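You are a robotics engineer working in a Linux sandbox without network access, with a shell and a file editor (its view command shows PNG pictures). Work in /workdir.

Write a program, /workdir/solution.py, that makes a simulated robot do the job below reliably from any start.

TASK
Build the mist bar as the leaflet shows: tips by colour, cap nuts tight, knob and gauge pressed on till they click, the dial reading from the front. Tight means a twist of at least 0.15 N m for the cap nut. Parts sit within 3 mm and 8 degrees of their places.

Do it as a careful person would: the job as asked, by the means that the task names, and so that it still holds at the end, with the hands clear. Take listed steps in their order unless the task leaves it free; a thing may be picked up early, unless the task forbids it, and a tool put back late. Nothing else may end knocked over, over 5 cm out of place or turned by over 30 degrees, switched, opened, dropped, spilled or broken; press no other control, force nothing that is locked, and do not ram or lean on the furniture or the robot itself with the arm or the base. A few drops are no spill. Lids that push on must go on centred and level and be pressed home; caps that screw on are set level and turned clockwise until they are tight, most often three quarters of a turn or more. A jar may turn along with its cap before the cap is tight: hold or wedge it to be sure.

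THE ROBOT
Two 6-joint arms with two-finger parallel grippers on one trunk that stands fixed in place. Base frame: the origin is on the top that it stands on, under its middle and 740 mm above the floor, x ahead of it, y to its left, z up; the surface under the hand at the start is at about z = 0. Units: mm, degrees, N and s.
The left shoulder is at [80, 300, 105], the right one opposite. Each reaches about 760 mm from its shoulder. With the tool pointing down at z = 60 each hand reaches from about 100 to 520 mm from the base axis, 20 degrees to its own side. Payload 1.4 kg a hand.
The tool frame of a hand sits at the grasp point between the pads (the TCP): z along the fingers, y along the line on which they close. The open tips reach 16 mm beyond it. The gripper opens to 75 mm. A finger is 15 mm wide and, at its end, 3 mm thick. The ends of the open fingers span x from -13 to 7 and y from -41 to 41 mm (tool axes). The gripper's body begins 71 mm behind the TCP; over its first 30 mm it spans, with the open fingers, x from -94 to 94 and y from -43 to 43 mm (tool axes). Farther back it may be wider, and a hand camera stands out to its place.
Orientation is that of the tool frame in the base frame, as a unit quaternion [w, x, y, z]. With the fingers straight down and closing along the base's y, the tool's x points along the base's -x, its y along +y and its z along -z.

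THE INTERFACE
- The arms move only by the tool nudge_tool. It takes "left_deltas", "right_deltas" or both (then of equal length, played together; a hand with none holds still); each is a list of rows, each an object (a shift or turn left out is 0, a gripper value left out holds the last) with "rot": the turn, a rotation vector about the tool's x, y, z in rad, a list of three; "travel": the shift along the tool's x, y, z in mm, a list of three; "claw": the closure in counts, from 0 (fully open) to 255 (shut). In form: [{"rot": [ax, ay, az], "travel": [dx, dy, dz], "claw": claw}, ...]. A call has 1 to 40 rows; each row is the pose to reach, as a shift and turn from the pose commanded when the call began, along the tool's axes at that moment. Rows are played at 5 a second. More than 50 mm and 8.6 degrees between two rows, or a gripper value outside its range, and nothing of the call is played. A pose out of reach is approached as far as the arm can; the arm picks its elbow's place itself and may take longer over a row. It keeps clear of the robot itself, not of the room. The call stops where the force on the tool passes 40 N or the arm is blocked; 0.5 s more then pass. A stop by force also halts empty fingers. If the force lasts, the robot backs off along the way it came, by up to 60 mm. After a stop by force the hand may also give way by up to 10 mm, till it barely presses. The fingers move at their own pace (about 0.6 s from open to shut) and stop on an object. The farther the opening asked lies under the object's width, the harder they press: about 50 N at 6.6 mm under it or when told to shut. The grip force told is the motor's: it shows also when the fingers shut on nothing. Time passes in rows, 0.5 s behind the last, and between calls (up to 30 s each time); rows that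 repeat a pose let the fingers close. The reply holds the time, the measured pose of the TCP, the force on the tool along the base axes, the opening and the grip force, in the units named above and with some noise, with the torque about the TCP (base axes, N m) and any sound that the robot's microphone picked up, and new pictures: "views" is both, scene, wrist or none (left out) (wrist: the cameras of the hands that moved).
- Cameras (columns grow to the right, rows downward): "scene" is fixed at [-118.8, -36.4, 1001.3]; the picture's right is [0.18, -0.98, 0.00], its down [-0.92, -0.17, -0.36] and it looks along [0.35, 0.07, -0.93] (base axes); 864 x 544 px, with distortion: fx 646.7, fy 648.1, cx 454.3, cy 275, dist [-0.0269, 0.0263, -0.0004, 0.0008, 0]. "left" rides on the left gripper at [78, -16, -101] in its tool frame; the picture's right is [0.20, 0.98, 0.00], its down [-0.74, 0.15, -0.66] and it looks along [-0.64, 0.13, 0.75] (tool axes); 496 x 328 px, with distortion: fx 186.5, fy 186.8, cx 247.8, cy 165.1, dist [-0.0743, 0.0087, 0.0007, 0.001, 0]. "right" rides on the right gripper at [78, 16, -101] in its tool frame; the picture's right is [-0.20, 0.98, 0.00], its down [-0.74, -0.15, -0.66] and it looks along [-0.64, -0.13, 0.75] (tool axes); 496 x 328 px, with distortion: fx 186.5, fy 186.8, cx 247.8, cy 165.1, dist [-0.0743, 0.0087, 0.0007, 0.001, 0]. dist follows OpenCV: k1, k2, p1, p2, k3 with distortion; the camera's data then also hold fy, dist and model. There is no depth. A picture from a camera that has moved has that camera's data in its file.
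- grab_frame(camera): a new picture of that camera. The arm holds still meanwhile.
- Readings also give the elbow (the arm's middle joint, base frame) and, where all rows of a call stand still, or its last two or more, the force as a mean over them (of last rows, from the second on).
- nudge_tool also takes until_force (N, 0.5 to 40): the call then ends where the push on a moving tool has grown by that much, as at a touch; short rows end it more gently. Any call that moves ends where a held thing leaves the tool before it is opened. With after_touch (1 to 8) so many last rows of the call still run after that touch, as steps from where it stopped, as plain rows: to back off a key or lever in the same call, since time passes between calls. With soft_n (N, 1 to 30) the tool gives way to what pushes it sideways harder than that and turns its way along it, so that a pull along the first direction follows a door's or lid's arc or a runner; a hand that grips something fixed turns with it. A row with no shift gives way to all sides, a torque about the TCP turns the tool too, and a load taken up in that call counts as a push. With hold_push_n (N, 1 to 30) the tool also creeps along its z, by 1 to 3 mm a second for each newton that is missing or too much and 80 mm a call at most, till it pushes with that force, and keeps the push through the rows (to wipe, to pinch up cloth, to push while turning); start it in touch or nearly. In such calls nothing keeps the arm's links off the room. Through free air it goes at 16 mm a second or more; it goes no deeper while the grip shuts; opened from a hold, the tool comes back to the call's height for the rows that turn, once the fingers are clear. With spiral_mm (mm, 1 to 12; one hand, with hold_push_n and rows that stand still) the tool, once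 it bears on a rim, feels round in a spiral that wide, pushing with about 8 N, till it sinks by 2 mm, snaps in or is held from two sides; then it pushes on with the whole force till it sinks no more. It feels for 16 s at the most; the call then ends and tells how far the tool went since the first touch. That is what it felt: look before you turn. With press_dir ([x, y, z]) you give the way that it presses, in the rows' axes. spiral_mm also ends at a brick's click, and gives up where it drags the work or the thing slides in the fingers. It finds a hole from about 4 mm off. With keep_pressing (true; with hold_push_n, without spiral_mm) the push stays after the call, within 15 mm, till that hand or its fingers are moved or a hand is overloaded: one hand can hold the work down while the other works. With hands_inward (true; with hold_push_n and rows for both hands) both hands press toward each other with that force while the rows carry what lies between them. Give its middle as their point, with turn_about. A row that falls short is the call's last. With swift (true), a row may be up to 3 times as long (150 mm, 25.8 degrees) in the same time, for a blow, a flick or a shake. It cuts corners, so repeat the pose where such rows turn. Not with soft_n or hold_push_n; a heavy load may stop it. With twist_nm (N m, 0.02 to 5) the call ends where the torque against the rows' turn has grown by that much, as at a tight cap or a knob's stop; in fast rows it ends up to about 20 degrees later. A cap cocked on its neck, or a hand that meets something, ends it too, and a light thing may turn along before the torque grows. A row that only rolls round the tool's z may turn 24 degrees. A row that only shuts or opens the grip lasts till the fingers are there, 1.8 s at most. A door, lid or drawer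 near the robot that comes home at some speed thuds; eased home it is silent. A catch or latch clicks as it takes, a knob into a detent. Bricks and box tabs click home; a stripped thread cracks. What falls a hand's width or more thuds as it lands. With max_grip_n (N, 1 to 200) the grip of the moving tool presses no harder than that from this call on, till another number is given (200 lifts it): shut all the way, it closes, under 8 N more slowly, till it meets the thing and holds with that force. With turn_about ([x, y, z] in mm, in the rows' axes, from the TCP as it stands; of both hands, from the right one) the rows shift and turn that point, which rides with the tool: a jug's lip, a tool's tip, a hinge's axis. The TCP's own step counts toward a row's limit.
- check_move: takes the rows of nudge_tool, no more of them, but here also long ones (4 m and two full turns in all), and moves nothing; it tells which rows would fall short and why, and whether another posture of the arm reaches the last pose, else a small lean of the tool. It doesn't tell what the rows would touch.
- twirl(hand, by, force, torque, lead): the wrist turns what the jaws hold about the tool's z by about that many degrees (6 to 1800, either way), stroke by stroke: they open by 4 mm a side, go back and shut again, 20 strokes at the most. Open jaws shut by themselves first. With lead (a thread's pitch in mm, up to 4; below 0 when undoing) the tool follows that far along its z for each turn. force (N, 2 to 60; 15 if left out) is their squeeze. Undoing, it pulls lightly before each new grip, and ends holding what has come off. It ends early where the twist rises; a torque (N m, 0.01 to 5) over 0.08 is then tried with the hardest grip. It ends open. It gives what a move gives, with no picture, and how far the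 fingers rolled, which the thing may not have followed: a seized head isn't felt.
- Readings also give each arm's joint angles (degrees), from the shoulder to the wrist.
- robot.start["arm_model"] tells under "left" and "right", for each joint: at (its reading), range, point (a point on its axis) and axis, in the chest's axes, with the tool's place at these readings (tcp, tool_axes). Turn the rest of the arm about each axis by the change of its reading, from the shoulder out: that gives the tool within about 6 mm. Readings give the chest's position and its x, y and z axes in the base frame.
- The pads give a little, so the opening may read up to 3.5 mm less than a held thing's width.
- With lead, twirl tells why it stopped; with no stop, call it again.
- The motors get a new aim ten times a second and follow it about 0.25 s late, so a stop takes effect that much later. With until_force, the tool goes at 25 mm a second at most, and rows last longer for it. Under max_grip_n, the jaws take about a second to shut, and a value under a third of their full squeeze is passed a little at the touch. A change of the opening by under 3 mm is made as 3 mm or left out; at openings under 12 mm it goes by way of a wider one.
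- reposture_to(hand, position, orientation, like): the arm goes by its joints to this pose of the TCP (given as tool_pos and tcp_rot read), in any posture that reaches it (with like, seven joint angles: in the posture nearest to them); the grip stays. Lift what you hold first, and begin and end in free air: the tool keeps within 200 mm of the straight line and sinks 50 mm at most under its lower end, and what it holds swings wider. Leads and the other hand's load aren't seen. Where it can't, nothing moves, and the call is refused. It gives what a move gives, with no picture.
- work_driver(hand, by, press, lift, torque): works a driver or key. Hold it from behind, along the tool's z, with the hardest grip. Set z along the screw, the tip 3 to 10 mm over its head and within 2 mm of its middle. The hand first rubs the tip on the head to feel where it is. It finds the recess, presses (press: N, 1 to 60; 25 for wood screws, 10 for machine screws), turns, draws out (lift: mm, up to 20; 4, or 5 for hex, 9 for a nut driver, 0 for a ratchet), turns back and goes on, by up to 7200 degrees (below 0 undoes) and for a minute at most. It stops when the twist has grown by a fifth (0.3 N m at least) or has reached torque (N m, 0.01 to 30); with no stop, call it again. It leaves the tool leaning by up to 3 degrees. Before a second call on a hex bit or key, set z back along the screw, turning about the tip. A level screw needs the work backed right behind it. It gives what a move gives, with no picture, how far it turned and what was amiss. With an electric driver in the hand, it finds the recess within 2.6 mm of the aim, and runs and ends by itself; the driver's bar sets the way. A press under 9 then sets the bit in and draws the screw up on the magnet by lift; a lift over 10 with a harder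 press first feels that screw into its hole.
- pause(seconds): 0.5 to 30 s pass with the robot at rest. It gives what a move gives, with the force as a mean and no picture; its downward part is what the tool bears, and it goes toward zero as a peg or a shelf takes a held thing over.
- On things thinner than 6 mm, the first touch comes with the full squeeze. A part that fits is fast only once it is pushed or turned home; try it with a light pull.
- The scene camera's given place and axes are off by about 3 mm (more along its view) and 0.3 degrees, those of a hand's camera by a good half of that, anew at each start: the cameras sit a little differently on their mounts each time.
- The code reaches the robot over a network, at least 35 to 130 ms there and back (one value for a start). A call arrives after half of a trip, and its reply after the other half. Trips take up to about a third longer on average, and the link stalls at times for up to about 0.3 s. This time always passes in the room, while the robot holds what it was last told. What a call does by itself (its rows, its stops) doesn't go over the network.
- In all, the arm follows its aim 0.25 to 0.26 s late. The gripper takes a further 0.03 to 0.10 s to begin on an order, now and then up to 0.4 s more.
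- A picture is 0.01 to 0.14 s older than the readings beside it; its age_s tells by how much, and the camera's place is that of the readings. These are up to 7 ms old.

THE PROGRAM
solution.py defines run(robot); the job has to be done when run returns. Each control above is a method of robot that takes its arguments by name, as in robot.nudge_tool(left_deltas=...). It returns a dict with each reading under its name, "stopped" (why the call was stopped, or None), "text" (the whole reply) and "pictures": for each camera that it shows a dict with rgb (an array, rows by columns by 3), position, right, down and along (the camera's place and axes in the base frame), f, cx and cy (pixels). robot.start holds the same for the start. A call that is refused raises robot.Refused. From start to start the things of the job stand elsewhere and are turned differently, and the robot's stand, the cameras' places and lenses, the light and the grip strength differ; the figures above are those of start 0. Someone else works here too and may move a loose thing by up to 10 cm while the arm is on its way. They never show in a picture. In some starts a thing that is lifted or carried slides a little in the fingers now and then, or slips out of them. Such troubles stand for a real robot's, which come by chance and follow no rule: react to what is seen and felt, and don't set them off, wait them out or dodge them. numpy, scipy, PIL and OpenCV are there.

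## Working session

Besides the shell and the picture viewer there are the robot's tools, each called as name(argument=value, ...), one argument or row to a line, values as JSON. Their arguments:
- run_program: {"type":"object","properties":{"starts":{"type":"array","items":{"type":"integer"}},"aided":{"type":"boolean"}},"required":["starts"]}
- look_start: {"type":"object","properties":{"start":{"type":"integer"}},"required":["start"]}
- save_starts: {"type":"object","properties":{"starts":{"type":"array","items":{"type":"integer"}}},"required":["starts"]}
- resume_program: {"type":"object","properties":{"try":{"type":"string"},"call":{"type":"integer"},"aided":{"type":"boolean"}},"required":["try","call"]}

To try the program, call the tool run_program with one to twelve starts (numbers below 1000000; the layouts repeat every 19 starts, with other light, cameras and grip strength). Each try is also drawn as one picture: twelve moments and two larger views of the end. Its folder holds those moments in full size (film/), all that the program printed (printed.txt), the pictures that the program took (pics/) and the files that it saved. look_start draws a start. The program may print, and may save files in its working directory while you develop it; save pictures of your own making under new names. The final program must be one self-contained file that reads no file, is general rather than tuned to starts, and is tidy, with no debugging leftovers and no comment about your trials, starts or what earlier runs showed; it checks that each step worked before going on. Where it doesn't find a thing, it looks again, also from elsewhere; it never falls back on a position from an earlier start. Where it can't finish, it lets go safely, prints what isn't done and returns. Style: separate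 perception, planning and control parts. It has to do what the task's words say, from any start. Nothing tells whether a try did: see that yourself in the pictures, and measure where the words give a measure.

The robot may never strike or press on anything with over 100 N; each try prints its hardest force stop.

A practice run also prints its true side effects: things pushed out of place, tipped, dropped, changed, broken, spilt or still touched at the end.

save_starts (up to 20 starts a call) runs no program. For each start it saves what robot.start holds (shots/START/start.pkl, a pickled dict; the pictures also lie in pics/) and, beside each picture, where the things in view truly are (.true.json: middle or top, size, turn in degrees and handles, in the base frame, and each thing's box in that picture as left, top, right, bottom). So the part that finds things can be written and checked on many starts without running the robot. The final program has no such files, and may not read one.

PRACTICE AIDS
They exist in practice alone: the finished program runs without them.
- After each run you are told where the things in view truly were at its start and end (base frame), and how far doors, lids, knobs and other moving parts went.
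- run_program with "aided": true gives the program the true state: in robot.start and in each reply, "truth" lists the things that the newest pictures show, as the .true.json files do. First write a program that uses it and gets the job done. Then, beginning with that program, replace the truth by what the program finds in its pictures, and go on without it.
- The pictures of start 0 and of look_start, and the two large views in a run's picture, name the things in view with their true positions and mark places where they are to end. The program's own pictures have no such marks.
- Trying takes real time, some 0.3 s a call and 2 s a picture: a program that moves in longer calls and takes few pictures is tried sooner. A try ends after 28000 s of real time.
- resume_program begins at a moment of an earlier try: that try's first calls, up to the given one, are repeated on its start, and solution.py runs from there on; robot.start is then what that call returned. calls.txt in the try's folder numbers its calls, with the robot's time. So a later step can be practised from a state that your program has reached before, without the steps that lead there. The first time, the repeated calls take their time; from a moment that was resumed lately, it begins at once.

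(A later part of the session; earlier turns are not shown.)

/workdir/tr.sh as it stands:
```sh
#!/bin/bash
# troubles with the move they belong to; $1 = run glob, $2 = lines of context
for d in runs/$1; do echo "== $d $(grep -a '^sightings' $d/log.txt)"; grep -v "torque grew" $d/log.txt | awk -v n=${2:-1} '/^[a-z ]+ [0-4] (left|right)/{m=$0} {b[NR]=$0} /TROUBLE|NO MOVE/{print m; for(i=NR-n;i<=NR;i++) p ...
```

run_program(
  starts=[19,20,21,22,23,24,25,26],
  aided=true,
)

```text
start 19: the program ran to its end; ended at 1255 s after 743 calls; force stops 0; side effects: none; picture: runs/032_start19/film.png
truly, at the start (base frame, mm): green strainer middle [447.0, 53.0, 18.0], turned 67.0 degrees; black seal middle [138.0, 180.0, 14.0], turned -104.0 degrees; red spray tip middle [247.0, -274.0, 13.0], turned -104.0 degrees; green strainer middle [157.0, 232.0, 8.0], turned 3.0 degrees; black seal middle [124.0, 127.0, 14.0], turned -104.0 degrees; yellow spray tip middle [274.0, -187.0, 13.0], turned 83.0 degrees; green strainer middle [334.0, 148.0, 18.0], turned -13.0 degrees; black seal middle [110.0, 74.0, 14.0], turned -104.0 degrees; blue spray tip middle [260.0, -221.0, 13.0], turned -104.0 degrees; brass valve spool middle [188.0, -139.0, 19.0], turned 89.0 degrees; cap nut middle [277.0, 121.0, 13.0], turned -172.0 degrees; cap nut middle [277.0, 33.0, 13.0], turned -97.0 degrees; cap nut middle [252.0, -33.0, 13.0], turned 89.0 degrees; orange valve knob middle [387.0, 363.0, 9.0], turned 127.0 degrees; pressure gauge middle [309.0, -274.0, 23.0], turned -104.0 degrees; tip board middle [291.0, -229.0, 7.0], turned -104.0 degrees
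truly, at the end (base frame, mm): red spray tip middle [377.0, 100.0, 66.0], turned -32.0 degrees; yellow spray tip middle [377.0, 40.0, 66.0], turned 79.0 degrees; blue spray tip middle [377.0, -20.0, 66.0], turned -64.0 degrees; cap nut middle [377.0, -20.0, 51.0], turned 104.0 degrees; cap nut middle [377.0, 40.0, 51.0], turned -128.0 degrees; cap nut middle [377.0, 100.0, 51.0], turned 51.0 degrees; orange valve knob middle [377.0, 165.0, 57.0], turned 97.0 degrees; pressure gauge middle [377.0, -85.0, 53.0], turned -82.0 degrees; tip board middle [291.0, -229.0, 7.0], turned -104.0 degrees; strainer board middle [149.0, 120.0, 9.0], turned -104.0 degrees; leaflet middle [576.0, 98.0, 133.0], turned -89.0 degrees

start 20: the program ran to its end; ended at 2090 s after 1040 calls; force stops 0; side effects: none; picture: runs/032_start20/film.png
truly, at the start (base frame, mm): green strainer middle [434.0, 304.0, 18.0], turned -176.0 degrees; red spray tip middle [319.0, -376.0, 13.0], turned -111.0 degrees; green strainer middle [109.0, 73.0, 18.0], turned -130.0 degrees; black seal middle [232.0, 140.0, 14.0], turned -90.0 degrees; yellow spray tip middle [138.0, -48.0, 9.0], turned 26.0 degrees; green strainer middle [429.0, 164.0, 18.0], turned 99.0 degrees; black seal middle [232.0, 85.0, 14.0], turned -90.0 degrees; blue spray tip middle [338.0, -324.0, 13.0], turned -111.0 degrees; brass valve spool middle [407.0, 92.0, 19.0], turned 137.0 degrees; cap nut middle [218.0, -3.0, 13.0], turned -151.0 degrees; cap nut middle [301.0, -69.0, 13.0], turned -87.0 degrees; cap nut middle [195.0, -59.0, 13.0], turned -86.0 degrees; orange valve knob middle [367.0, 204.0, 9.0], turned 110.0 degrees; pressure gauge middle [380.0, -383.0, 23.0], turned -111.0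 degrees; tip board middle [368.0, -335.0, 7.0], turned -111.0 degrees; strainer board middle [258.0, 140.0, 9.0], turned -90.0 degrees
truly, at the end (base frame, mm): yellow spray tip middle [377.0, -61.0, 66.0], turned -26.0 degrees; blue spray tip middle [377.0, -120.0, 66.0], turned -80.0 degrees; cap nut middle [377.0, -120.0, 51.0], turned -117.0 degrees; cap nut middle [377.0, -60.0, 51.0], turned -169.0 degrees; pressure gauge middle [377.0, -185.0, 53.0], turned -85.0 degrees; tip board middle [368.0, -335.0, 7.0], turned -110.0 degrees; strainer board middle [258.0, 140.0, 9.0], turned -90.0 degrees
Trying again, as the fingers did not close on the seal.
Trying again, as the seal can't be set down the way it is held.
Trying again, as the right hand was stopped in row 5 (right hand): the held thing left the tool; the commanded pose is now the measured one.
Trying again, as the gauge can't be set down the way it is held.
Trying again, as the gauge can't be set down the way it is held.
Trying again, as the gauge can't be set down the way it is held.

start 21: the program ran to its end; ended at 1348 s after 770 calls; force stops 0; side effects: none; picture: runs/032_start21/film.png
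truly, at the start (base frame, mm): green strainer middle [224.0, 445.0, 18.0], turned 172.0 degrees; black seal middle [171.0, 293.0, 14.0], turned -86.0 degrees; red spray tip middle [201.0, -269.0, 13.0], turned -65.0 degrees; green strainer middle [281.0, 72.0, 18.0], turned 92.0 degrees; black seal middle [175.0, 238.0, 14.0], turned -86.0 degrees; yellow spray tip middle [155.0, -169.0, 13.0], turned -65.0 degrees; green strainer middle [399.0, 184.0, 18.0], turned -116.0 degrees; black seal middle [179.0, 183.0, 14.0], turned -86.0 degrees; blue spray tip middle [178.0, -219.0, 13.0], turned -65.0 degrees; brass valve spool middle [262.0, 33.0, 19.0], turned -176.0 degrees; cap nut middle [222.0, 103.0, 13.0], turned 81.0 degrees; cap nut middle [193.0, 44.0, 13.0], turned -98.0 degrees; cap nut middle [183.0, -43.0, 13.0], turned -111.0 degrees; orange valve knob middle [402.0, 328.0, 9.0], turned 136.0 degrees; pressure gauge middle [249.0, -231.0, 23.0], turned -65.0 degrees; leaflet middle [512.0, -76.0, 133.0], turned -99.0 degrees
truly, at the end (base frame, mm): red spray tip middle [326.0, 100.0, 66.0], turned 36.0 degrees; yellow spray tip middle [326.0, 40.0, 66.0], turned -52.0 degrees; blue spray tip middle [327.0, -20.0, 66.0], turned -55.0 degrees; cap nut middle [327.0, 40.0, 51.0], turned 51.0 degrees; cap nut middle [327.0, 100.0, 51.0], turned -115.0 degrees; cap nut middle [327.0, -20.0, 51.0], turned -112.0 degrees; orange valve knob middle [327.0, 165.0, 57.0], turned 91.0 degrees; pressure gauge middle [327.0, -85.0, 53.0], turned -83.0 degrees; strainer board middle [201.0, 240.0, 9.0], turned -86.0 degrees; tip board middle [207.0, -206.0, 7.0], turned -65.0 degrees; leaflet middle [512.0, -76.0, 133.0], turned -99.0 degrees
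Trying again, as the left hand does not reach far enough.

start 22: the program ran to its end; ended at 1178 s after 728 calls; force stops 0; side effects: none; picture: runs/032_start22/film.png
truly, at the start (base frame, mm): green strainer middle [140.0, 105.0, 18.0], turned 82.0 degrees; black seal middle [240.0, 125.0, 14.0], turned -101.0 degrees; red spray tip middle [282.0, -473.0, 13.0], turned -96.0 degrees; green strainer middle [129.0, -39.0, 18.0], turned 82.0 degrees; black seal middle [230.0, 71.0, 14.0], turned -101.0 degrees; yellow spray tip middle [294.0, -364.0, 13.0], turned -96.0 degrees; green strainer middle [133.0, 147.0, 18.0], turned 0.0 degrees; blue spray tip middle [288.0, -418.0, 13.0], turned -96.0 degrees; brass valve spool middle [174.0, -210.0, 19.0], turned 177.0 degrees; cap nut middle [261.0, -152.0, 13.0], turned -139.0 degrees; cap nut middle [312.0, -243.0, 13.0], turned -90.0 degrees; orange valve knob middle [397.0, 112.0, 9.0], turned 27.0 degrees; pressure gauge middle [343.0, -465.0, 23.0], turned -96.0 degrees; leaflet middle [534.0, -223.0, 133.0], turned -96.0 degrees; tip board middle [320.0, -422.0, 7.0], turned -96.0 degrees; strainer board middle [255.0, 66.0, 9.0], turned -101.0 degrees
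truly, at the end (base frame, mm): red spray tip middle [377.0, -100.0, 66.0], turned 20.0 degrees; yellow spray tip middle [377.0, -160.0, 66.0], turned -112.0 degrees; blue spray tip middle [377.0, -220.0, 66.0], turned -39.0 degrees; cap nut middle [377.0, -100.0, 51.0], turned -35.0 degrees; cap nut middle [377.0, -160.0, 51.0], turned -124.0 degrees; cap nut middle [377.0, -220.0, 51.0], turned -154.0 degrees; orange valve knob middle [377.0, -35.0, 57.0], turned 12.0 degrees; pressure gauge middle [377.0, -285.0, 53.0], turned -88.0 degrees; tip board middle [320.0, -422.0, 7.0], turned -97.0 degrees; strainer board middle [255.0, 66.0, 9.0], turned -101.0 degrees; leaflet middle [534.0, -223.0, 133.0], turned -96.0 degrees

start 23: the program ran to its end; ended at 1282 s after 749 calls; force stops 0; side effects: none; picture: runs/032_start23/film.png
truly, at the start (base frame, mm): green strainer middle [166.0, -16.0, 18.0], turned 154.0 degrees; red spray tip middle [285.0, -338.0, 13.0], turned -60.0 degrees; yellow spray tip middle [232.0, -261.0, 13.0], turned -101.0 degrees; green strainer middle [101.0, 19.0, 18.0], turned 72.0 degrees; black seal middle [232.0, 85.0, 14.0], turned -90.0 degrees; blue spray tip middle [257.0, -290.0, 13.0], turned -60.0 degrees; brass valve spool middle [176.0, -226.0, 7.0], turned -91.0 degrees; cap nut middle [257.0, -1.0, 13.0], turned -85.0 degrees; cap nut middle [271.0, -58.0, 13.0], turned -109.0 degrees; cap nut middle [213.0, -58.0, 13.0], turned -73.0 degrees; orange valve knob middle [282.0, 307.0, 9.0], turned 5.0 degrees; pressure gauge middle [329.0, -294.0, 23.0], turned -60.0 degrees; tip board middle [284.0, -274.0, 7.0], turned -60.0 degrees; strainer board middle [258.0, 140.0, 9.0], turned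 -90.0 degrees; leaflet middle [600.0, -57.0, 133.0], turned -91.0 degrees
truly, at the end (base frame, mm): red spray tip middle [377.0, 0.0, 66.0], turned -15.0 degrees; yellow spray tip middle [376.0, -60.0, 66.0], turned -45.0 degrees; blue spray tip middle [377.0, -120.0, 66.0], turned 20.0 degrees; cap nut middle [377.0, -60.0, 51.0], turned -157.0 degrees; cap nut middle [377.0, -120.0, 51.0], turned -144.0 degrees; cap nut middle [377.0, 0.0, 51.0], turned -79.0 degrees; orange valve knob middle [377.0, 65.0, 57.0], turned -86.0 degrees; pressure gauge middle [377.0, -185.0, 53.0], turned -88.0 degrees; tip board middle [284.0, -274.0, 7.0], turned -60.0 degrees; strainer board middle [258.0, 140.0, 9.0], turned -90.0 degrees

start 24: the program ran to its end; ended at 2138 s after 1072 calls; force stops 0; side effects: none; picture: runs/032_start24/film.png
truly, at the start (base frame, mm): green strainer middle [104.0, 122.0, 18.0], turned -28.0 degrees; black seal middle [264.0, 201.0, 14.0], turned -97.0 degrees; red spray tip middle [191.0, -348.0, 13.0], turned -86.0 degrees; green strainer middle [384.0, 146.0, 18.0], turned -149.0 degrees; black seal middle [256.0, 147.0, 14.0], turned -97.0 degrees; yellow spray tip middle [202.0, -261.0, 13.0], turned -166.0 degrees; green strainer middle [462.0, 92.0, 18.0], turned -54.0 degrees; black seal middle [249.0, 92.0, 14.0], turned -97.0 degrees; blue spray tip middle [187.0, -293.0, 13.0], turned -86.0 degrees; cap nut middle [247.0, 1.0, 13.0], turned -138.0 degrees; cap nut middle [276.0, -61.0, 13.0], turned -79.0 degrees; cap nut middle [211.0, -89.0, 13.0], turned -100.0 degrees; orange valve knob middle [494.0, 164.0, 9.0], turned 89.0 degrees; pressure gauge middle [250.0, -329.0, 23.0],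 turned -86.0 degrees; tip board middle [219.0, -291.0, 7.0], turned -86.0 degrees; strainer board middle [282.0, 143.0, 9.0], turned -97.0 degrees
truly, at the end (base frame, mm): red spray tip middle [377.0, 0.0, 66.0], turned -61.0 degrees; yellow spray tip middle [376.0, -60.0, 66.0], turned -125.0 degrees; blue spray tip middle [376.0, -120.0, 66.0], turned -86.0 degrees; cap nut middle [377.0, 0.0, 51.0], turned 137.0 degrees; cap nut middle [377.0, -60.0, 51.0], turned 168.0 degrees; cap nut middle [377.0, -120.0, 51.0], turned -148.0 degrees; pressure gauge middle [377.0, -185.0, 53.0], turned -94.0 degrees; tip board middle [219.0, -291.0, 7.0], turned -86.0 degrees; strainer board middle [282.0, 143.0, 9.0], turned -97.0 degrees; leaflet middle [599.0, -139.0, 133.0], turned -90.0 degrees
Trying again, as the cap nut does not drop onto its thread.
Trying again, as the spool jams.
Trying again, as the right hand was stopped in row 5 (right hand): the held thing left the tool; the commanded pose is now the measured one.
Trying again, as the right hand does not reach far enough.

start 25: the program ran to its end; ended at 1232 s after 741 calls; force stops 0; side effects: none; picture: runs/032_start25/film.png
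truly, at the start (base frame, mm): green strainer middle [219.0, 121.0, 18.0], turned -95.0 degrees; black seal middle [174.0, 294.0, 14.0], turned -68.0 degrees; red spray tip middle [187.0, -241.0, 13.0], turned -101.0 degrees; green strainer middle [413.0, 38.0, 18.0], turned -81.0 degrees; yellow spray tip middle [180.0, -31.0, 9.0], turned -100.0 degrees; green strainer middle [253.0, 95.0, 18.0], turned 175.0 degrees; blue spray tip middle [197.0, -187.0, 13.0], turned -101.0 degrees; brass valve spool middle [235.0, -84.0, 7.0], turned -11.0 degrees; cap nut middle [294.0, 94.0, 13.0], turned -87.0 degrees; cap nut middle [237.0, 39.0, 13.0], turned -72.0 degrees; cap nut middle [291.0, -59.0, 13.0], turned -107.0 degrees; orange valve knob middle [360.0, 413.0, 9.0], turned -179.0 degrees; pressure gauge middle [249.0, -237.0, 23.0], turned -101.0 degrees; strainer board middle [219.0, 253.0, 9.0], turned -68.0 degrees; tip board middle [229.0, -193.0, 7.0], turned -101.0 degrees; leaflet middle [560.0, 137.0, 133.0], turned -85.0 degrees
truly, at the end (base frame, mm): red spray tip middle [376.0, 100.0, 66.0], turned -148.0 degrees; yellow spray tip middle [377.0, 40.0, 66.0], turned -74.0 degrees; blue spray tip middle [377.0, -20.0, 66.0], turned -71.0 degrees; cap nut middle [377.0, 100.0, 51.0], turned -138.0 degrees; cap nut middle [377.0, 40.0, 51.0], turned -93.0 degrees; cap nut middle [377.0, -20.0, 51.0], turned -155.0 degrees; orange valve knob middle [377.0, 165.0, 57.0], turned 135.0 degrees; pressure gauge middle [377.0, -85.0, 53.0], turned -91.0 degrees; strainer board middle [219.0, 253.0, 9.0], turned -68.0 degrees; tip board middle [229.0, -193.0, 7.0], turned -101.0 degrees; leaflet middle [560.0, 137.0, 133.0], turned -85.0 degrees

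start 26: the program ran to its end; ended at 1457 s after 835 calls; force stops 0; side effects: none; picture: runs/032_start26/film.png
truly, at the start (base frame, mm): green strainer middle [107.0, 180.0, 18.0], turned -64.0 degrees; black seal middle [232.0, 195.0, 14.0], turned -90.0 degrees; red spray tip middle [319.0, -384.0, 13.0], turned -112.0 degrees; green strainer middle [362.0, 184.0, 18.0], turned -144.0 degrees; black seal middle [232.0, 140.0, 14.0], turned -90.0 degrees; yellow spray tip middle [211.0, -136.0, 9.0], turned 85.0 degrees; green strainer middle [82.0, 113.0, 18.0], turned -75.0 degrees; blue spray tip middle [355.0, -333.0, 13.0], turned -68.0 degrees; brass valve spool middle [221.0, -239.0, 19.0], turned -146.0 degrees; cap nut middle [295.0, -1.0, 13.0], turned -99.0 degrees; cap nut middle [270.0, -59.0, 13.0], turned 16.0 degrees; cap nut middle [296.0, -198.0, 13.0], turned -112.0 degrees; orange valve knob middle [427.0, 153.0, 9.0], turned 162.0 degrees; pressure gauge middle [381.0, -393.0, 23.0], turned -112.0 degrees; tip board middle [369.0, -345.0, 7.0], turned -112.0 degrees; strainer board middle [258.0, 140.0, 9.0], turned -90.0 degrees
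truly, at the end (base frame, mm): red spray tip middle [377.0, 0.0, 66.0], turned -73.0 degrees; yellow spray tip middle [377.0, -60.0, 66.0], turned 66.0 degrees; blue spray tip middle [376.0, -120.0, 66.0], turned -71.0 degrees; cap nut middle [377.0, -60.0, 51.0], turned -180.0 degrees; cap nut middle [377.0, 0.0, 51.0], turned -58.0 degrees; cap nut middle [377.0, -120.0, 51.0], turned -142.0 degrees; orange valve knob middle [377.0, 65.0, 57.0], turned 148.0 degrees; pressure gauge middle [377.0, -185.0, 53.0], turned -87.0 degrees; tip board middle [369.0, -345.0, 7.0], turned -112.0 degrees; strainer board middle [258.0, 140.0, 9.0], turned -90.0 degrees
Trying again, as the robot refused a move (it found no way there; nothing moved).
Trying again, as the fingers did not close on the seal.
```

```bash
cd /workdir; ./tr.sh "032_start2[0146]" 4 200
```

```text
== runs/032_start20 sightings [29, 30] bar yaw -0.1
seal 3 right 45/20 30/20 cost 5.1 [231.01 195.37  13.85] -> [ 376.17 -119.85   53.  ] call 201
       track 1.29 (0.4 -0.5 0.0) T(3.4 -0.2 -2.4) t0 z12-16
       track 1.27 (0.2 0.3 0.0) T(3.6 -0.6 -2.4) t0 z12-16
       track 1.42 (0.4 -0.3 0.0) T(3.1 -0.7 -2.4) t0 z12-16
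      take tries 5 miss [-0.02  0.49  2.27]
    TROUBLE the fingers did not close on the seal 216
seal 3 left 0/20 -60/20 cost 6.9 [230.8  195.83  13.85] -> [ 376.17 -119.85   53.  ] call 243
       track 1.42 (0.6 -0.0 0.0) T(3.7 1.2 -1.9) t0 z12-16
      take tries 2 miss [0.52 0.3  0.34]
      closed 15.1 mid [-1.09 -0.31 14.26] T(4.7 0.2 -1.9) t3 z12-17
       slip? 1.25/1.25 [-0.1  -0.12  0.01] -0 T(3.6 0.3 -1.4) t2 z41-46
    TROUBLE the seal can't be set down the way it is held 256
gauge 4 right -12/0 15/0 cost 0.0 [ 377.95 -381.94   22.75] -> [ 376.23 -184.85   34.  ] call 787
      take tries 2 miss [-1.03  0.09 -0.09]
      closed 39.3 mid [ 1.02  0.14 18.51] T(1.6 -1.6 0.3) t0 z4-42
       slip? 1.29/1.29 [-0.06 -0.01  0.16] -0 T(2.0 -1.4 -0.2) t0 z31-69
      STOP stopped in row 5 (right hand): the held thing left the tool; the commanded pose is now the 799
    TROUBLE the right hand was stopped in row 5 (right hand): the held thing left the tool; the commanded pose is now the measured one 799
gauge 4 right -105/-39 45/50 cost 7.7 [ 377.87 -456.86   18.75] -> [162.74 -61.26  20.28] call 826
       track 1.18 (0.3 -1.0 0.0) T(0.0 -4.6 2.7) t158 z-3-53
      take tries 2 miss [-0.13 -0.    0.58]
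      closed 39.5 mid [7.31 0.13 1.36] T(0.0 -4.6 2.7) t158 z-3-53
       slip? 0.94/1.06 [-4.59 -0.54 -3.68] 12 T(0.0 -2.9 2.5) t158 z23-80
    TROUBLE the gauge can't be set down the way it is held 838
gauge 4 right -105/-39 90/50 cost 10.3 [ 377.66 -452.54   18.75] -> [128.   -82.75  20.28] call 869
       track 1.17 (0.2 0.6 -0.0) T(-1.0 -4.5 2.4) t157 z-3-53
      take tries 3 miss [ 0.78  0.84 -0.  ]
      closed 39.5 mid [7.28 0.47 2.42] T(-2.0 -5.5 2.4) t158 z-3-53
       slip? 0.99/1.10 [-4.69 -0.65 -3.55] 13 T(0.2 -2.7 2.4) t158 z24-80
    TROUBLE the gauge can't be set down the way it is held 882
gauge 4 right -105/-39 90/50 cost 13.6 [ 373.64 -456.09   18.75] -> [224.   -50.75  20.28] call 911
       track 1.18 (0.8 -0.8 0.0) T(-0.3 -3.6 2.4) t157 z-3-54
      take tries 2 miss [ 0.62  0.76 -0.44]
      closed 39.5 mid [ 7.1  -0.52  2.82] T(-0.3 -4.6 2.4) t157 z-3-53
       slip? 1.05/1.18 [-6.53  0.18 -6.38] 20 T(0.4 -1.3 -0.1) t157 z23-80
    TROUBLE the gauge can't be set down the way it is held 923
== runs/032_start21 sightings [32, 25] bar yaw 0.0
seal 3 left 90/0 30/0 cost 2.4 [169.46 292.65  13.85] -> [326.07 -20.27  53.  ] call 183
       seen_on 1.21 0.52 -1.8
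    seal 3 left 90/0 30/0 cost 2.4 [169.46 292.65  13.85] -> [326.07 -20.27  53.  ] call 183
       track 1.86 (-1.0 -0.3 -0.0) T(1.2 1.4 0.2) t0 z12-16
      REACH 16.238018043098368 ["left hand out of reach, approached as far as the arm can: row 4 (row 4: the arm would meet the robot's body; short by 8.0 mm and 0.0 degrees)"] 189
    TROUBLE the left hand does not reach far enough 190
== runs/032_start24 sightings [28, 29] bar yaw -0.0
cap nut 1 left -60/10 -90/10 cost 1.2 [274.97 -62.69  12.35] -> [376.02  -1.11  37.5 ] call 326
       slip? 1.54/1.54 [-0.52 -0.13  0.73] 0 T(0.3 3.1 1.0) t0 z27-52
       slip? 1.43/1.43 [-0.24  0.08  0.05] 0 T(-0.5 2.9 1.8) t1 z92-117
      carry -90/10 341
      depth 2.9 T(0.4 2.6 7.9) t1 z48-74
    TROUBLE the cap nut does not drop onto its thread 348
spool 0 left 0/0 0/0 cost 2.5 [ 117.   -122.6    18.75] -> [375.9   63.89  22.  ] call 718
       hover 1 (0.2 -4.9 -2.6) lean 2 T(-3.7 -1.2 5.1) t2 z56-94
       rim z 5.6 then (3.0 -3.5 0.1) T(-0.3 0.8 -0.2) t3 z48-86
       hover 5 (-0.7 -0.2 -2.4) lean 0 T(0.0 0.1 0.4) t1 z50-89
      peck 3.8 [-0.7, 0.1, -0.1]
    TROUBLE the spool jams 756
gauge 4 right -1/0 0/0 cost 0.0 [ 248.74 -330.4    22.75] -> [ 376.34 -186.11   34.  ] call 869
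      take tries 5 miss [-0.53  0.26 -0.4 ]
      closed 39.1 mid [ 0.5  -0.12 18.28] T(1.0 0.7 0.3) t0 z4-42
       slip? 1.31/1.31 [-0.12  0.01  0.31] -0 T(1.4 0.9 0.6) t0 z33-71
      STOP stopped in row 5 (right hand): the held thing left the tool; the commanded pose is now the 884
    TROUBLE the right hand was stopped in row 5 (right hand): the held thing left the tool; the commanded pose is now the measured one 884
gauge 4 right -120/-39 45/50 cost 6.4 [ 170.87 -351.46   18.75] -> [210.74 -45.26  20.28] call 911
    LOOK AGAIN 887
    gauge 4 right -120/-39 45/50 cost 6.4 [ 170.87 -351.46   18.75] -> [210.74 -45.26  20.28] call 911
       track 1.38 (-0.6 0.1 0.0) T(-0.3 2.0 4.2) t166 z-2-48
      REACH 28.478169488743852 ["right hand out of reach, approached as far as the arm can: row 3 (row 3: the arm would meet the robot's body; short by 6.0 mm and 0.0 degrees)"] 916
    TROUBLE the right hand does not reach far enough 917
gauge 4 right -120/-39 45/50 cost 6.4 [ 170.87 -351.46   18.75] -> [210.74 -45.26  20.28] call 911
       track 1.38 (-0.6 0.1 0.0) T(-0.3 2.0 4.2) t166 z-2-48
      REACH 28.478169488743852 ["right hand out of reach, approached as far as the arm can: row 3 (row 3: the arm would meet the robot's body; short by 6.0 mm and 0.0 degrees)"] 916
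    TROUBLE the right hand does not reach far enough 917
    LOOK AGAIN 922
    NO MOVE gauge [(array([ 169.84, -352.36,   18.75]), array([ 0.,  0., -1.]))]
== runs/032_start26 sightings [29, 31] bar yaw -0.0
strainer 3 left 0/30 -45/30 cost 10.9 [104.6  178.97  17.4 ] -> [ 376.67 -120.67   26.  ] call 109
       seen_on 1.39 0.77 -3.4
    strainer 3 left 0/30 -45/30 cost 10.9 [104.6  178.97  17.4 ] -> [ 376.67 -120.67   26.  ] call 109
       track 1.35 (3.7 0.0 0.0) T(-1.3 1.0 0.6) t0 z0-36
      REACH 7.969467177677344 ["left hand out of reach, approached as far as the arm can: row 5 (row 5: the arm would meet the robot's body; short by 7.0 mm and 0.0 degrees)"] 116
    TROUBLE the robot refused a move (it found no way there; nothing moved) 116
seal 3 right 90/20 30/20 cost 5.3 [231.01 194.6   13.85] -> [ 376.67 -120.67   53.  ] call 257
      floor 7.6 err 2.4 [-1.0, 0.4, 4.3]
       track 1.37 (-3.4 -1.2 -0.0) T(1.6 1.7 -2.2) t0 z12-16
       track 1.39 (1.1 1.5 0.0) T(3.1 0.6 -2.2) t0 z12-16
      take tries 2 miss [-0.04  0.63 -0.34]
    TROUBLE the fingers did not close on the seal 267
```

View /workdir/runs/032_start20/film.png

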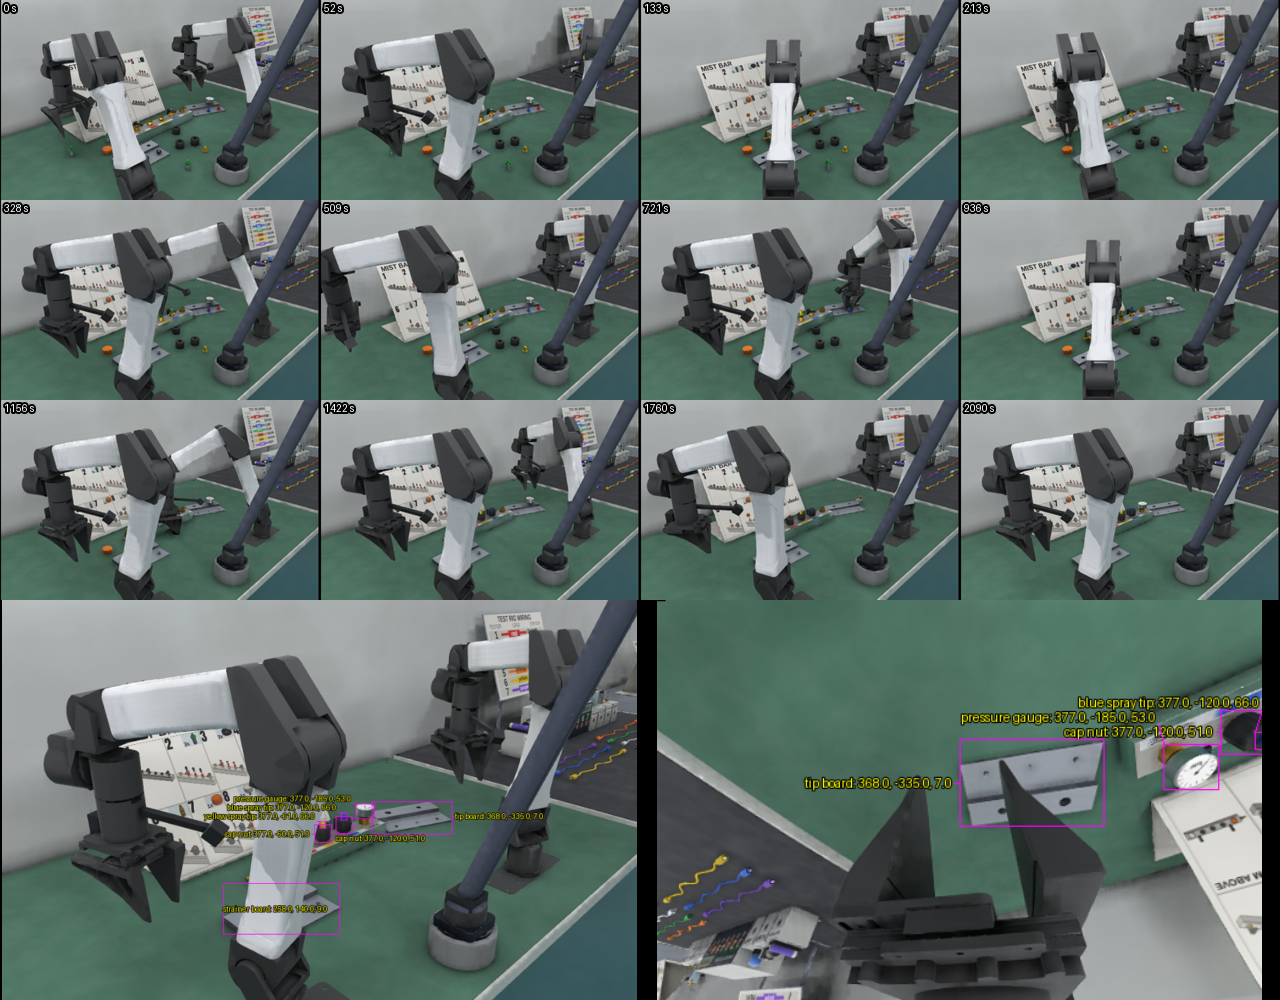

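```bash
cd /workdir; for d in runs/0[23]*; do [ -f $d/log.txt ] && awk -v d=$d '/^[a-z ]+ [0-4] (left|right)/{m=$0} /TROUBLE.*(left the tool|slipped out|not seen in)/{print d, substr(m,1,40), $NF}' $d/log.txt; done; sed -n '/call 201/,/call 300/p' runs/032_start20/log.txt | head -60 | cut -c1-170; cat zb.py
```

```text
runs/021_start0 cap nut 1 left -45/0 0/0 cost 0.6 [276.5 862
runs/024_start0 knob 0 left 15/0 -15/0 cost 1.3 [347.02  1004
runs/029_start11 gauge 4 left -59/0 -30/0 cost 0.0 [137.3 796
runs/029_start4 cap nut 2 right 60/10 0/10 cost 1.3 [255 482
runs/029_start7 seal 3 right 45/20 30/20 cost 5.0 [230.6 342
runs/032_start20 gauge 4 right -12/0 15/0 cost 0.0 [ 377. 799
runs/032_start24 gauge 4 right -1/0 0/0 cost 0.0 [ 248.74 884
seal 3 right 45/20 30/20 cost 5.1 [231.01 195.37  13.85] -> [ 376.17 -119.85   53.  ] call 201
   track 1.78 (-0.2 0.8 -0.0) T(1.7 -0.8 0.1) t0 z12-16
   track 1.68 (1.1 0.9 0.0) T(1.6 -2.2 0.1) t0 z12-16
  floor 7.6 err 2.5 [-3.1, -10.9, 0.6]
   track 1.29 (-2.9 0.0 -0.0) T(3.7 -0.2 -2.4) t0 z12-16
   track 1.39 (0.5 0.1 0.0) T(3.4 -0.6 -2.4) t0 z12-16
   track 1.34 (-0.7 0.2 -0.0) T(4.0 -0.3 -2.4) t0 z12-16
   track 1.29 (0.4 -0.5 0.0) T(3.4 -0.2 -2.4) t0 z12-16
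   track 1.27 (0.2 0.3 0.0) T(3.6 -0.6 -2.4) t0 z12-16
   track 1.42 (0.4 -0.3 0.0) T(3.1 -0.7 -2.4) t0 z12-16
  take tries 5 miss [-0.02  0.49  2.27]
TROUBLE the fingers did not close on the seal 216
LOOK AGAIN 219
    socket knob 1 0.84 1.00 [365. 205.  -0.] 1.0
    socket knob 1 0.68 0.99 [362. 204.  -0.] 1.0
    socket knob 1 0.56 0.99 [365. 203.  -0.] 1.0
    socket knob 1 0.63 0.98 [364. 203.  -0.] 1.0
    socket knob 1 0.62 1.01 [366. 201.  -0.] 1.0
    socket cap nut 1 0.94 1.02 [300. -68.   0.] 1.0
    socket cap nut 1 0.84 1.00 [302. -69.   0.] 1.0
    socket cap nut 1 0.80 1.00 [300. -70.   0.] 1.0
    socket cap nut 1 0.75 0.98 [301. -70.   0.] 1.0
    socket cap nut 1 0.75 1.01 [299. -68.   0.] 1.0
    socket cap nut 1 0.97 1.05 [218.  -3.   0.] 1.0
    socket cap nut 1 0.97 1.03 [217.  -3.   0.] 1.0
    socket cap nut 1 0.94 0.99 [218.  -1.   0.] 1.0
    socket cap nut 1 0.80 0.98 [217.  -3.   0.] 1.0
    socket cap nut 1 0.83 1.01 [215.  -2.   0.] 1.0
    socket cap nut 1 0.89 1.03 [194. -60.   0.] 1.0
    socket cap nut 1 0.92 1.02 [193. -57.   0.] 1.0
    socket cap nut 1 0.73 0.92 [194. -62.   0.] 1.0
    socket cap nut 1 0.69 1.00 [193. -59.   0.] 1.0
    socket cap nut 1 0.52 0.93 [192. -60.   0.] 1.0
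seal 3 left 0/20 -60/20 cost 6.9 [230.8  195.83  13.85] -> [ 376.17 -119.85   53.  ] call 243
   track 1.77 (0.1 -0.0 0.0) T(1.1 0.2 0.2) t0 z12-16
   track 1.74 (0.1 0.1 0.0) T(1.0 0.0 0.2) t0 z12-16
  floor 7.6 err 2.0 [-2.8, 2.4, 8.6]
   track 1.35 (-3.3 -1.1 -0.0) T(4.3 1.2 -1.9) t0 z12-16
   track 1.42 (0.6 -0.0 0.0) T(3.7 1.2 -1.9) t0 z12-16
  take tries 2 miss [0.52 0.3  0.34]
  closed 15.1 mid [-1.09 -0.31 14.26] T(4.7 0.2 -1.9) t3 z12-17
   slip? 1.25/1.25 [-0.1  -0.12  0.01] -0 T(3.6 0.3 -1.4) t2 z41-46
TROUBLE the seal can't be set down the way it is held 256
LOOK AGAIN 261
    socket knob 1 0.98 1.01 [365. 204.  -0.] 1.0
    socket knob 1 0.84 1.01 [365. 202.  -0.] 1.0
    socket knob 1 0.82 1.01 [365. 204.  -0.] 1.0
    socket knob 1 0.72 0.99 [365. 204.  -0.] 1.0
    socket knob 1 0.62 0.99 [366. 204.  -0.] 1.0
    socket cap nut 1 0.95 1.02 [193. -58.   0.] 1.0
    socket cap nut 1 0.81 0.96 [192. -61.   0.] 1.0
    socket cap nut 1 0.76 1.02 [194. -57.   0.] 1.0
    socket cap nut 1 0.73 0.99 [193. -61.   0.] 1.0
    socket cap nut 1 0.63 1.04 [192. -58.   0.] 1.0
    socket cap nut 1 0.97 1.02 [300. -69.   0.] 1.0
    socket cap nut 1 0.80 0.98 [299. -69.   0.] 1.0
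    socket cap nut 1 0.83 0.99 [301. -69.   0.] 1.0
    socket cap nut 1 0.83 0.97 [299. -71.   0.] 1.0
    socket cap nut 1 0.83 1.03 [300. -68.   0.] 1.0
    socket cap nut 1 0.93 1.02 [215.  -1.   0.] 1.0
import sys
from devkit import *
run,lo,hi=sys.argv[1],int(sys.argv[2]),int(sys.argv[3])
log=load(f'runs/{run}/log.pkl')
for i in range(lo,hi):
    n,k,o=log[i];s=k['hand']
    print(i,{a:b for a,b in k.items() if a not in('hand','position','like','orientation','views')},o[s+'_tool_pos'],o[s+'_joint angles'][-3:],o[s+'_force'],o[s+'_ft_torque'],o[s+'_width'],o[s+'_grip_force'],[(t['yaw'],t['foot_top_z']) for t in o.get('truth') or [] if 'nut' in t['name'] and norm((np.array(t['centre'])-o[s+'_tool_pos'])[:2])<25])
```

```bash
cd /workdir; for d in runs/029* runs/032*; do awk -v d=${d#runs/} '/^[a-z ]+ [0-4] (left|right)/{m=$0; sub(/ cost.*\[ *[0-9.]+ +[-0-9.]+ +[0-9.]+ *\] *->/,"",m); mm=$0} /^  floor/{f=$0; getline; print d, substr(mm,1,62), f, $0}' $d/log.txt; done | grep seal | sed 's/  */ /g; s/cost [0-9.]* //; s/t0 z12-16//' | awk '{print}' | sort -k5,5 -t' ' | cut -c1-150
```

```text
029_start16 seal 2 left -105/0 -120/0 [148.44 183.11 13.85] -> [ floor 8.2 err 1.7 [-0.8, 0.9, 9.7] track 1.57 (-1.8 -0.1 -0.0) T(-0.3 -1.1 -1.6) 
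029_start6 seal 3 left -105/10 -75/10 [193.85 243.77 13.85] -> floor 8.2 err 2.6 [-3.0, 0.0, 9.4] track 1.51 (-1.7 -0.3 -0.0) T(-0.7 -1.2 -2.4) 
032_start19 seal 3 left -120/10 -45/10 [137.33 181.44 13.85] -> floor 7.6 err 2.3 [-5.8, 1.4, 6.2] track 1.59 (-1.5 -0.5 -0.0) T(0.2 -2.0 -2.2) 
029_start6 seal 1 left -15/0 -60/0 [215.38 191.39 13.85] -> [37 floor 8.2 err 1.6 [-0.8, 0.5, 8.5] track 1.54 (-0.7 -0.5 -0.0) T(1.2 2.0 -1.4) 
032_start22 seal 3 right -15/0 15/0 [239.02 125.11 13.85] -> [ 3 floor 7.6 err 1.6 [-4.9, -9.4, 0.7] track 1.52 (0.3 -0.6 0.0) T(2.6 -0.8 -1.4) 
032_start23 seal 1 left -15/10 -45/10 [231.42 194.74 13.85] -> [ floor 7.6 err 0.9 [0.3, 0.6, 6.8] track 1.65 (-1.1 -0.4 -0.0) T(1.3 0.4 -0.8) 
032_start24 seal 1 left -30/10 -45/10 [261.85 200.05 13.85] -> [ floor 7.6 err 1.3 [-1.0, 1.3, 6.4] track 1.38 (-1.0 0.8 -0.0) T(3.0 0.3 -1.1) 
032_start26 seal 1 left -45/10 -45/10 [231.27 83.78 13.85] -> [ floor 7.6 err 2.4 [-3.3, 3.4, 5.9] track 1.32 (-1.7 -0.0 -0.0) T(2.6 1.2 -2.3) 
029_start16 seal 1 left -60/0 -45/0 [143.37 128.19 13.85] -> [32 floor 8.2 err 2.0 [-0.7, 2.2, 9.0] track 1.49 (-1.6 -0.4 -0.0) T(0.5 0.3 -1.8) 
032_start19 seal 2 left -60/0 60/0 [109.07 74.71 13.85] -> [376 floor 7.6 err 2.9 [0.0, 0.2, 10.0] track 1.41 (-2.3 -0.1 -0.0) T(1.3 -1.3 -2.8) 
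029_start6 seal 3 left -75/10 -45/10 [194.42 242.74 13.85] -> [ floor 8.2 err 2.1 [-2.6, -0.4, 7.1] track 1.59 (-0.9 0.0 -0.0) T(0.2 -0.4 -2.0) 
032_start25 seal 3 left -75/10 -45/10 [194.35 243.19 13.85] -> [ floor 7.6 err 1.4 [-3.3, 0.6, 6.6] track 1.56 (-0.7 -0.2 -0.0) T(0.5 -0.8 -1.3) 
032_start19 seal 1 left -90/0 15/0 [123.08 127.88 13.85] -> [376 floor 7.6 err 2.6 [-0.7, -0.3, 7.8] track 1.35 (-2.1 -0.6 -0.0) T(0.3 -2.0 -2.4) 
032_start21 seal 1 left -90/0 -30/0 [177.44 182.57 13.85] -> [32 floor 7.6 err 1.7 [-1.1, 1.8, 6.9] track 1.40 (-0.9 -0.7 -0.0) T(0.8 0.2 -1.5) 
032_start21 seal 2 left -90/0 -45/0 [173.48 237.35 13.85] -> [32 floor 7.6 err 1.4 [-1.2, 1.4, 7.9] track 1.51 (-0.7 -0.5 -0.0) T(0.7 -0.0 -1.2) 
032_start25 seal 1 left -90/0 -30/0 [215.05 192.33 13.85] -> [37 floor 7.6 err 1.1 [-2.1, 0.3, 7.7] track 1.56 (-0.4 -0.6 -0.0) T(0.3 0.4 -1.0) 
032_start20 seal 3 left 0/20 -60/20 [230.8 195.83 13.85] -> [ 3 floor 7.6 err 2.0 [-2.8, 2.4, 8.6] track 1.35 (-3.3 -1.1 -0.0) T(4.3 1.2 -1.9) 
029_start8 seal 2 right 105/0 45/0 [197.53 101.88 13.85] -> [ 3 floor 8.2 err 3.4 [-0.7, -2.4, 2.8] track 1.29 (-2.8 -0.1 -0.0) T(1.5 -0.1 -3.3) 
029_start8 seal 3 right 120/10 30/10 [202.94 156.71 13.85] -> [ floor 8.2 err 3.6 [-0.7, -2.7, 3.3] track 1.41 (-3.6 1.0 -0.0) T(1.3 -0.0 -3.4) 
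032_start26 seal 2 right 120/10 30/10 [230.94 138.61 13.85] -> [ floor 7.6 err 2.6 [-1.9, -3.0, 1.2] track 1.42 (-2.0 -0.1 -0.0) T(2.1 1.0 -2.4) 
029_start11 seal 1 left 15/0 0/0 [245.39 398.46 13.85] -> [375.9 floor 8.2 err 1.6 [-1.9, -1.4, 6.5] track 1.37 (-1.0 -0.6 -0.0) T(2.5 -0.9 -1.5) 
029_start6 seal 1 left 15/0 -30/0 [194.57 242.85 13.85] -> [376 floor 8.2 err 2.0 [-0.5, 0.9, 6.6] track 1.38 (-0.9 0.5 -0.0) T(1.5 0.8 -1.9) 
032_start22 seal 2 right 15/0 30/0 [228.63 71.16 13.85] -> [ 37 floor 7.6 err 1.3 [-1.9, -4.4, 3.2] track 1.37 (-0.3 -0.4 -0.0) T(2.5 -0.2 -1.2) 
032_start24 seal 2 right 15/10 30/10 [247.79 91.04 13.85] -> [3 floor 7.6 err 2.2 [-1.4, -3.4, 2.3] track 1.37 (-0.5 -0.5 -0.0) T(2.4 0.4 -2.0) 
029_start11 seal 2 left 30/0 0/0 [241.21 508.67 13.85] -> [375.9 floor 8.2 err 2.2 [-2.9, -3.5, 4.8] track 1.26 (-1.2 0.1 -0.0) T(1.9 -0.7 -2.0) 
029_start11 seal 3 left 30/0 -15/0 [243.31 453.62 13.85] -> [375 floor 8.2 err 1.9 [-1.3, -1.2, 7.4] track 1.32 (-1.2 -0.2 -0.0) T(2.1 -0.6 -1.8) 
029_start6 seal 2 left 45/0 -105/0 [173.93 293.29 13.85] -> [37 floor 8.2 err 2.4 [-2.2, 0.1, 6.9] track 1.35 (-1.7 -0.1 -0.0) T(1.0 1.6 -2.2) 
032_start21 seal 3 left 45/0 -135/0 [169.34 291.63 13.85] -> [32 floor 7.6 err 1.6 [-2.7, 1.6, 6.1] track 1.30 (-1.5 -0.0 -0.0) T(2.2 2.3 -1.4) 
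032_start22 seal 1 right 45/0 60/0 [218.16 16.88 13.85] -> [ 37 floor 7.6 err 1.7 [0.7, -0.6, 3.8] track 1.32 (-0.7 -1.3 -0.0) T(1.1 0.7 -1.6) 
032_start23 seal 2 right 45/0 105/0 [231.31 84.84 13.85] -> [37 floor 7.6 err 1.7 [0.1, 1.0, 3.8] track 1.42 (-0.7 0.0 -0.0) T(1.2 0.4 -1.5) 
032_start25 seal 2 left 45/0 -105/0 [173.47 294.11 13.85] -> [37 floor 7.6 err 1.6 [-4.1, 0.2, 6.2] track 1.40 (-1.1 -0.1 -0.0) T(1.1 0.5 -1.5) 
029_start4 seal 1 right 45/10 45/10 [231.28 84.64 13.85] -> [3 floor 8.2 err 1.3 [-2.1, -6.0, 1.8] track 1.41 (-0.5 0.2 -0.0) T(1.7 -0.0 -1.1) 
029_start4 seal 2 right 45/10 45/10 [231.37 139.7 13.85] -> [3 floor 8.2 err 1.5 [-4.2, -9.0, 1.5] track 1.30 (-1.3 -0.6 -0.0) T(2.1 0.6 -1.3) 
029_start7 seal 1 right 45/10 45/10 [230.87 84.04 13.85] -> [3 floor 8.2 err 2.9 [-4.7, -7.4, 3.1] track 1.28 (-1.6 -0.1 -0.0) T(2.9 0.9 -2.7) 
029_start7 seal 2 right 45/10 30/10 [230.7 138.97 13.85] -> [3 floor 8.2 err 2.8 [-4.5, -9.1, 2.1] track 1.22 (-2.3 -0.7 -0.0) T(1.8 1.3 -2.7) 
032_start20 seal 1 right 45/10 45/10 [230.87 85.48 13.85] -> [3 floor 7.6 err 2.6 [0.8, 0.3, 3.3] track 1.27 (-1.4 0.1 -0.0) T(2.2 -0.1 -2.4) 
032_start20 seal 2 right 45/10 30/10 [230.89 140.54 13.85] -> [3 floor 7.6 err 2.4 [-4.4, -10.2, 1.0] track 1.28 (-1.4 -0.3 -0.0) T(1.6 -0.3 -2.3) 
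032_start23 seal 3 right 45/10 30/10 [231.36 139.83 13.85] -> [ floor 7.6 err 2.0 [-2.4, -5.0, 2.3] track 1.66 (-1.9 -0.6 -0.0) T(1.8 1.0 -1.9) 
029_start7 seal 3 right 45/20 30/20 [230.67 194.18 13.85] -> [ floor 8.2 err 3.2 [0.6, 2.3, 5.3] track 1.33 (-4.7 0.1 -0.0) T(3.7 1.6 -3.1) 
032_start20 seal 3 right 45/20 30/20 [231.01 195.37 13.85] -> [ floor 7.6 err 2.5 [-3.1, -10.9, 0.6] track 1.29 (-2.9 0.0 -0.0) T(3.7 -0.2 -2.4) 
032_start26 seal 3 right 45/20 0/20 [231.36 194.52 13.85] -> [ 3 floor 7.6 err 2.4 [-3.9, -11.5, 0.2] track 1.37 (-2.9 -0.5 -0.0) T(2.8 2.1 -2.2) 
029_start16 seal 3 left 60/10 -60/10 [153.29 237.92 13.85] -> [3 floor 8.2 err 0.5 [-2.0, 1.8, 4.6] track 1.55 (-0.2 0.4 -0.0) T(0.7 1.3 -0.3) 
032_start24 seal 3 right 60/10 30/10 [254.81 145.65 13.85] -> [ floor 7.6 err 2.6 [1.3, 4.5, 5.4] track 1.35 (-2.0 1.3 -0.0) T(3.3 1.4 -2.5) 
029_start4 seal 3 right 60/20 30/20 [231.51 194.68 13.85] -> [ floor 8.2 err 1.5 [1.0, -1.9, 3.1] track 1.53 (-2.1 1.0 -0.0) T(2.5 1.1 -1.4) 
029_start7 seal 3 right 75/20 0/20 [230.15 195.24 13.85] -> [ 3 floor 8.2 err 3.5 [3.4, 6.8, 4.6] track 1.49 (-4.9 -0.4 -0.0) T(2.3 3.3 -3.3) 
032_start20 seal 3 right 75/20 0/20 [230.94 194.97 13.85] -> [ 3 floor 7.6 err 2.8 [1.1, 5.0, 3.2] track 1.41 (-3.2 0.0 -0.0) T(3.5 0.8 -2.6) 
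029_start8 seal 1 right 90/0 45/0 [192.24 46.99 13.85] -> [325 floor 8.2 err 3.1 [0.2, 0.3, 4.7] track 1.43 (-2.0 0.1 -0.0) T(1.5 -0.3 -3.0) 
032_start26 seal 3 right 90/20 30/20 [231.01 194.6 13.85] -> [ floor 7.6 err 2.4 [-1.0, 0.4, 4.3] track 1.37 (-3.4 -1.2 -0.0) T(1.6 1.7 -2.2) 
```

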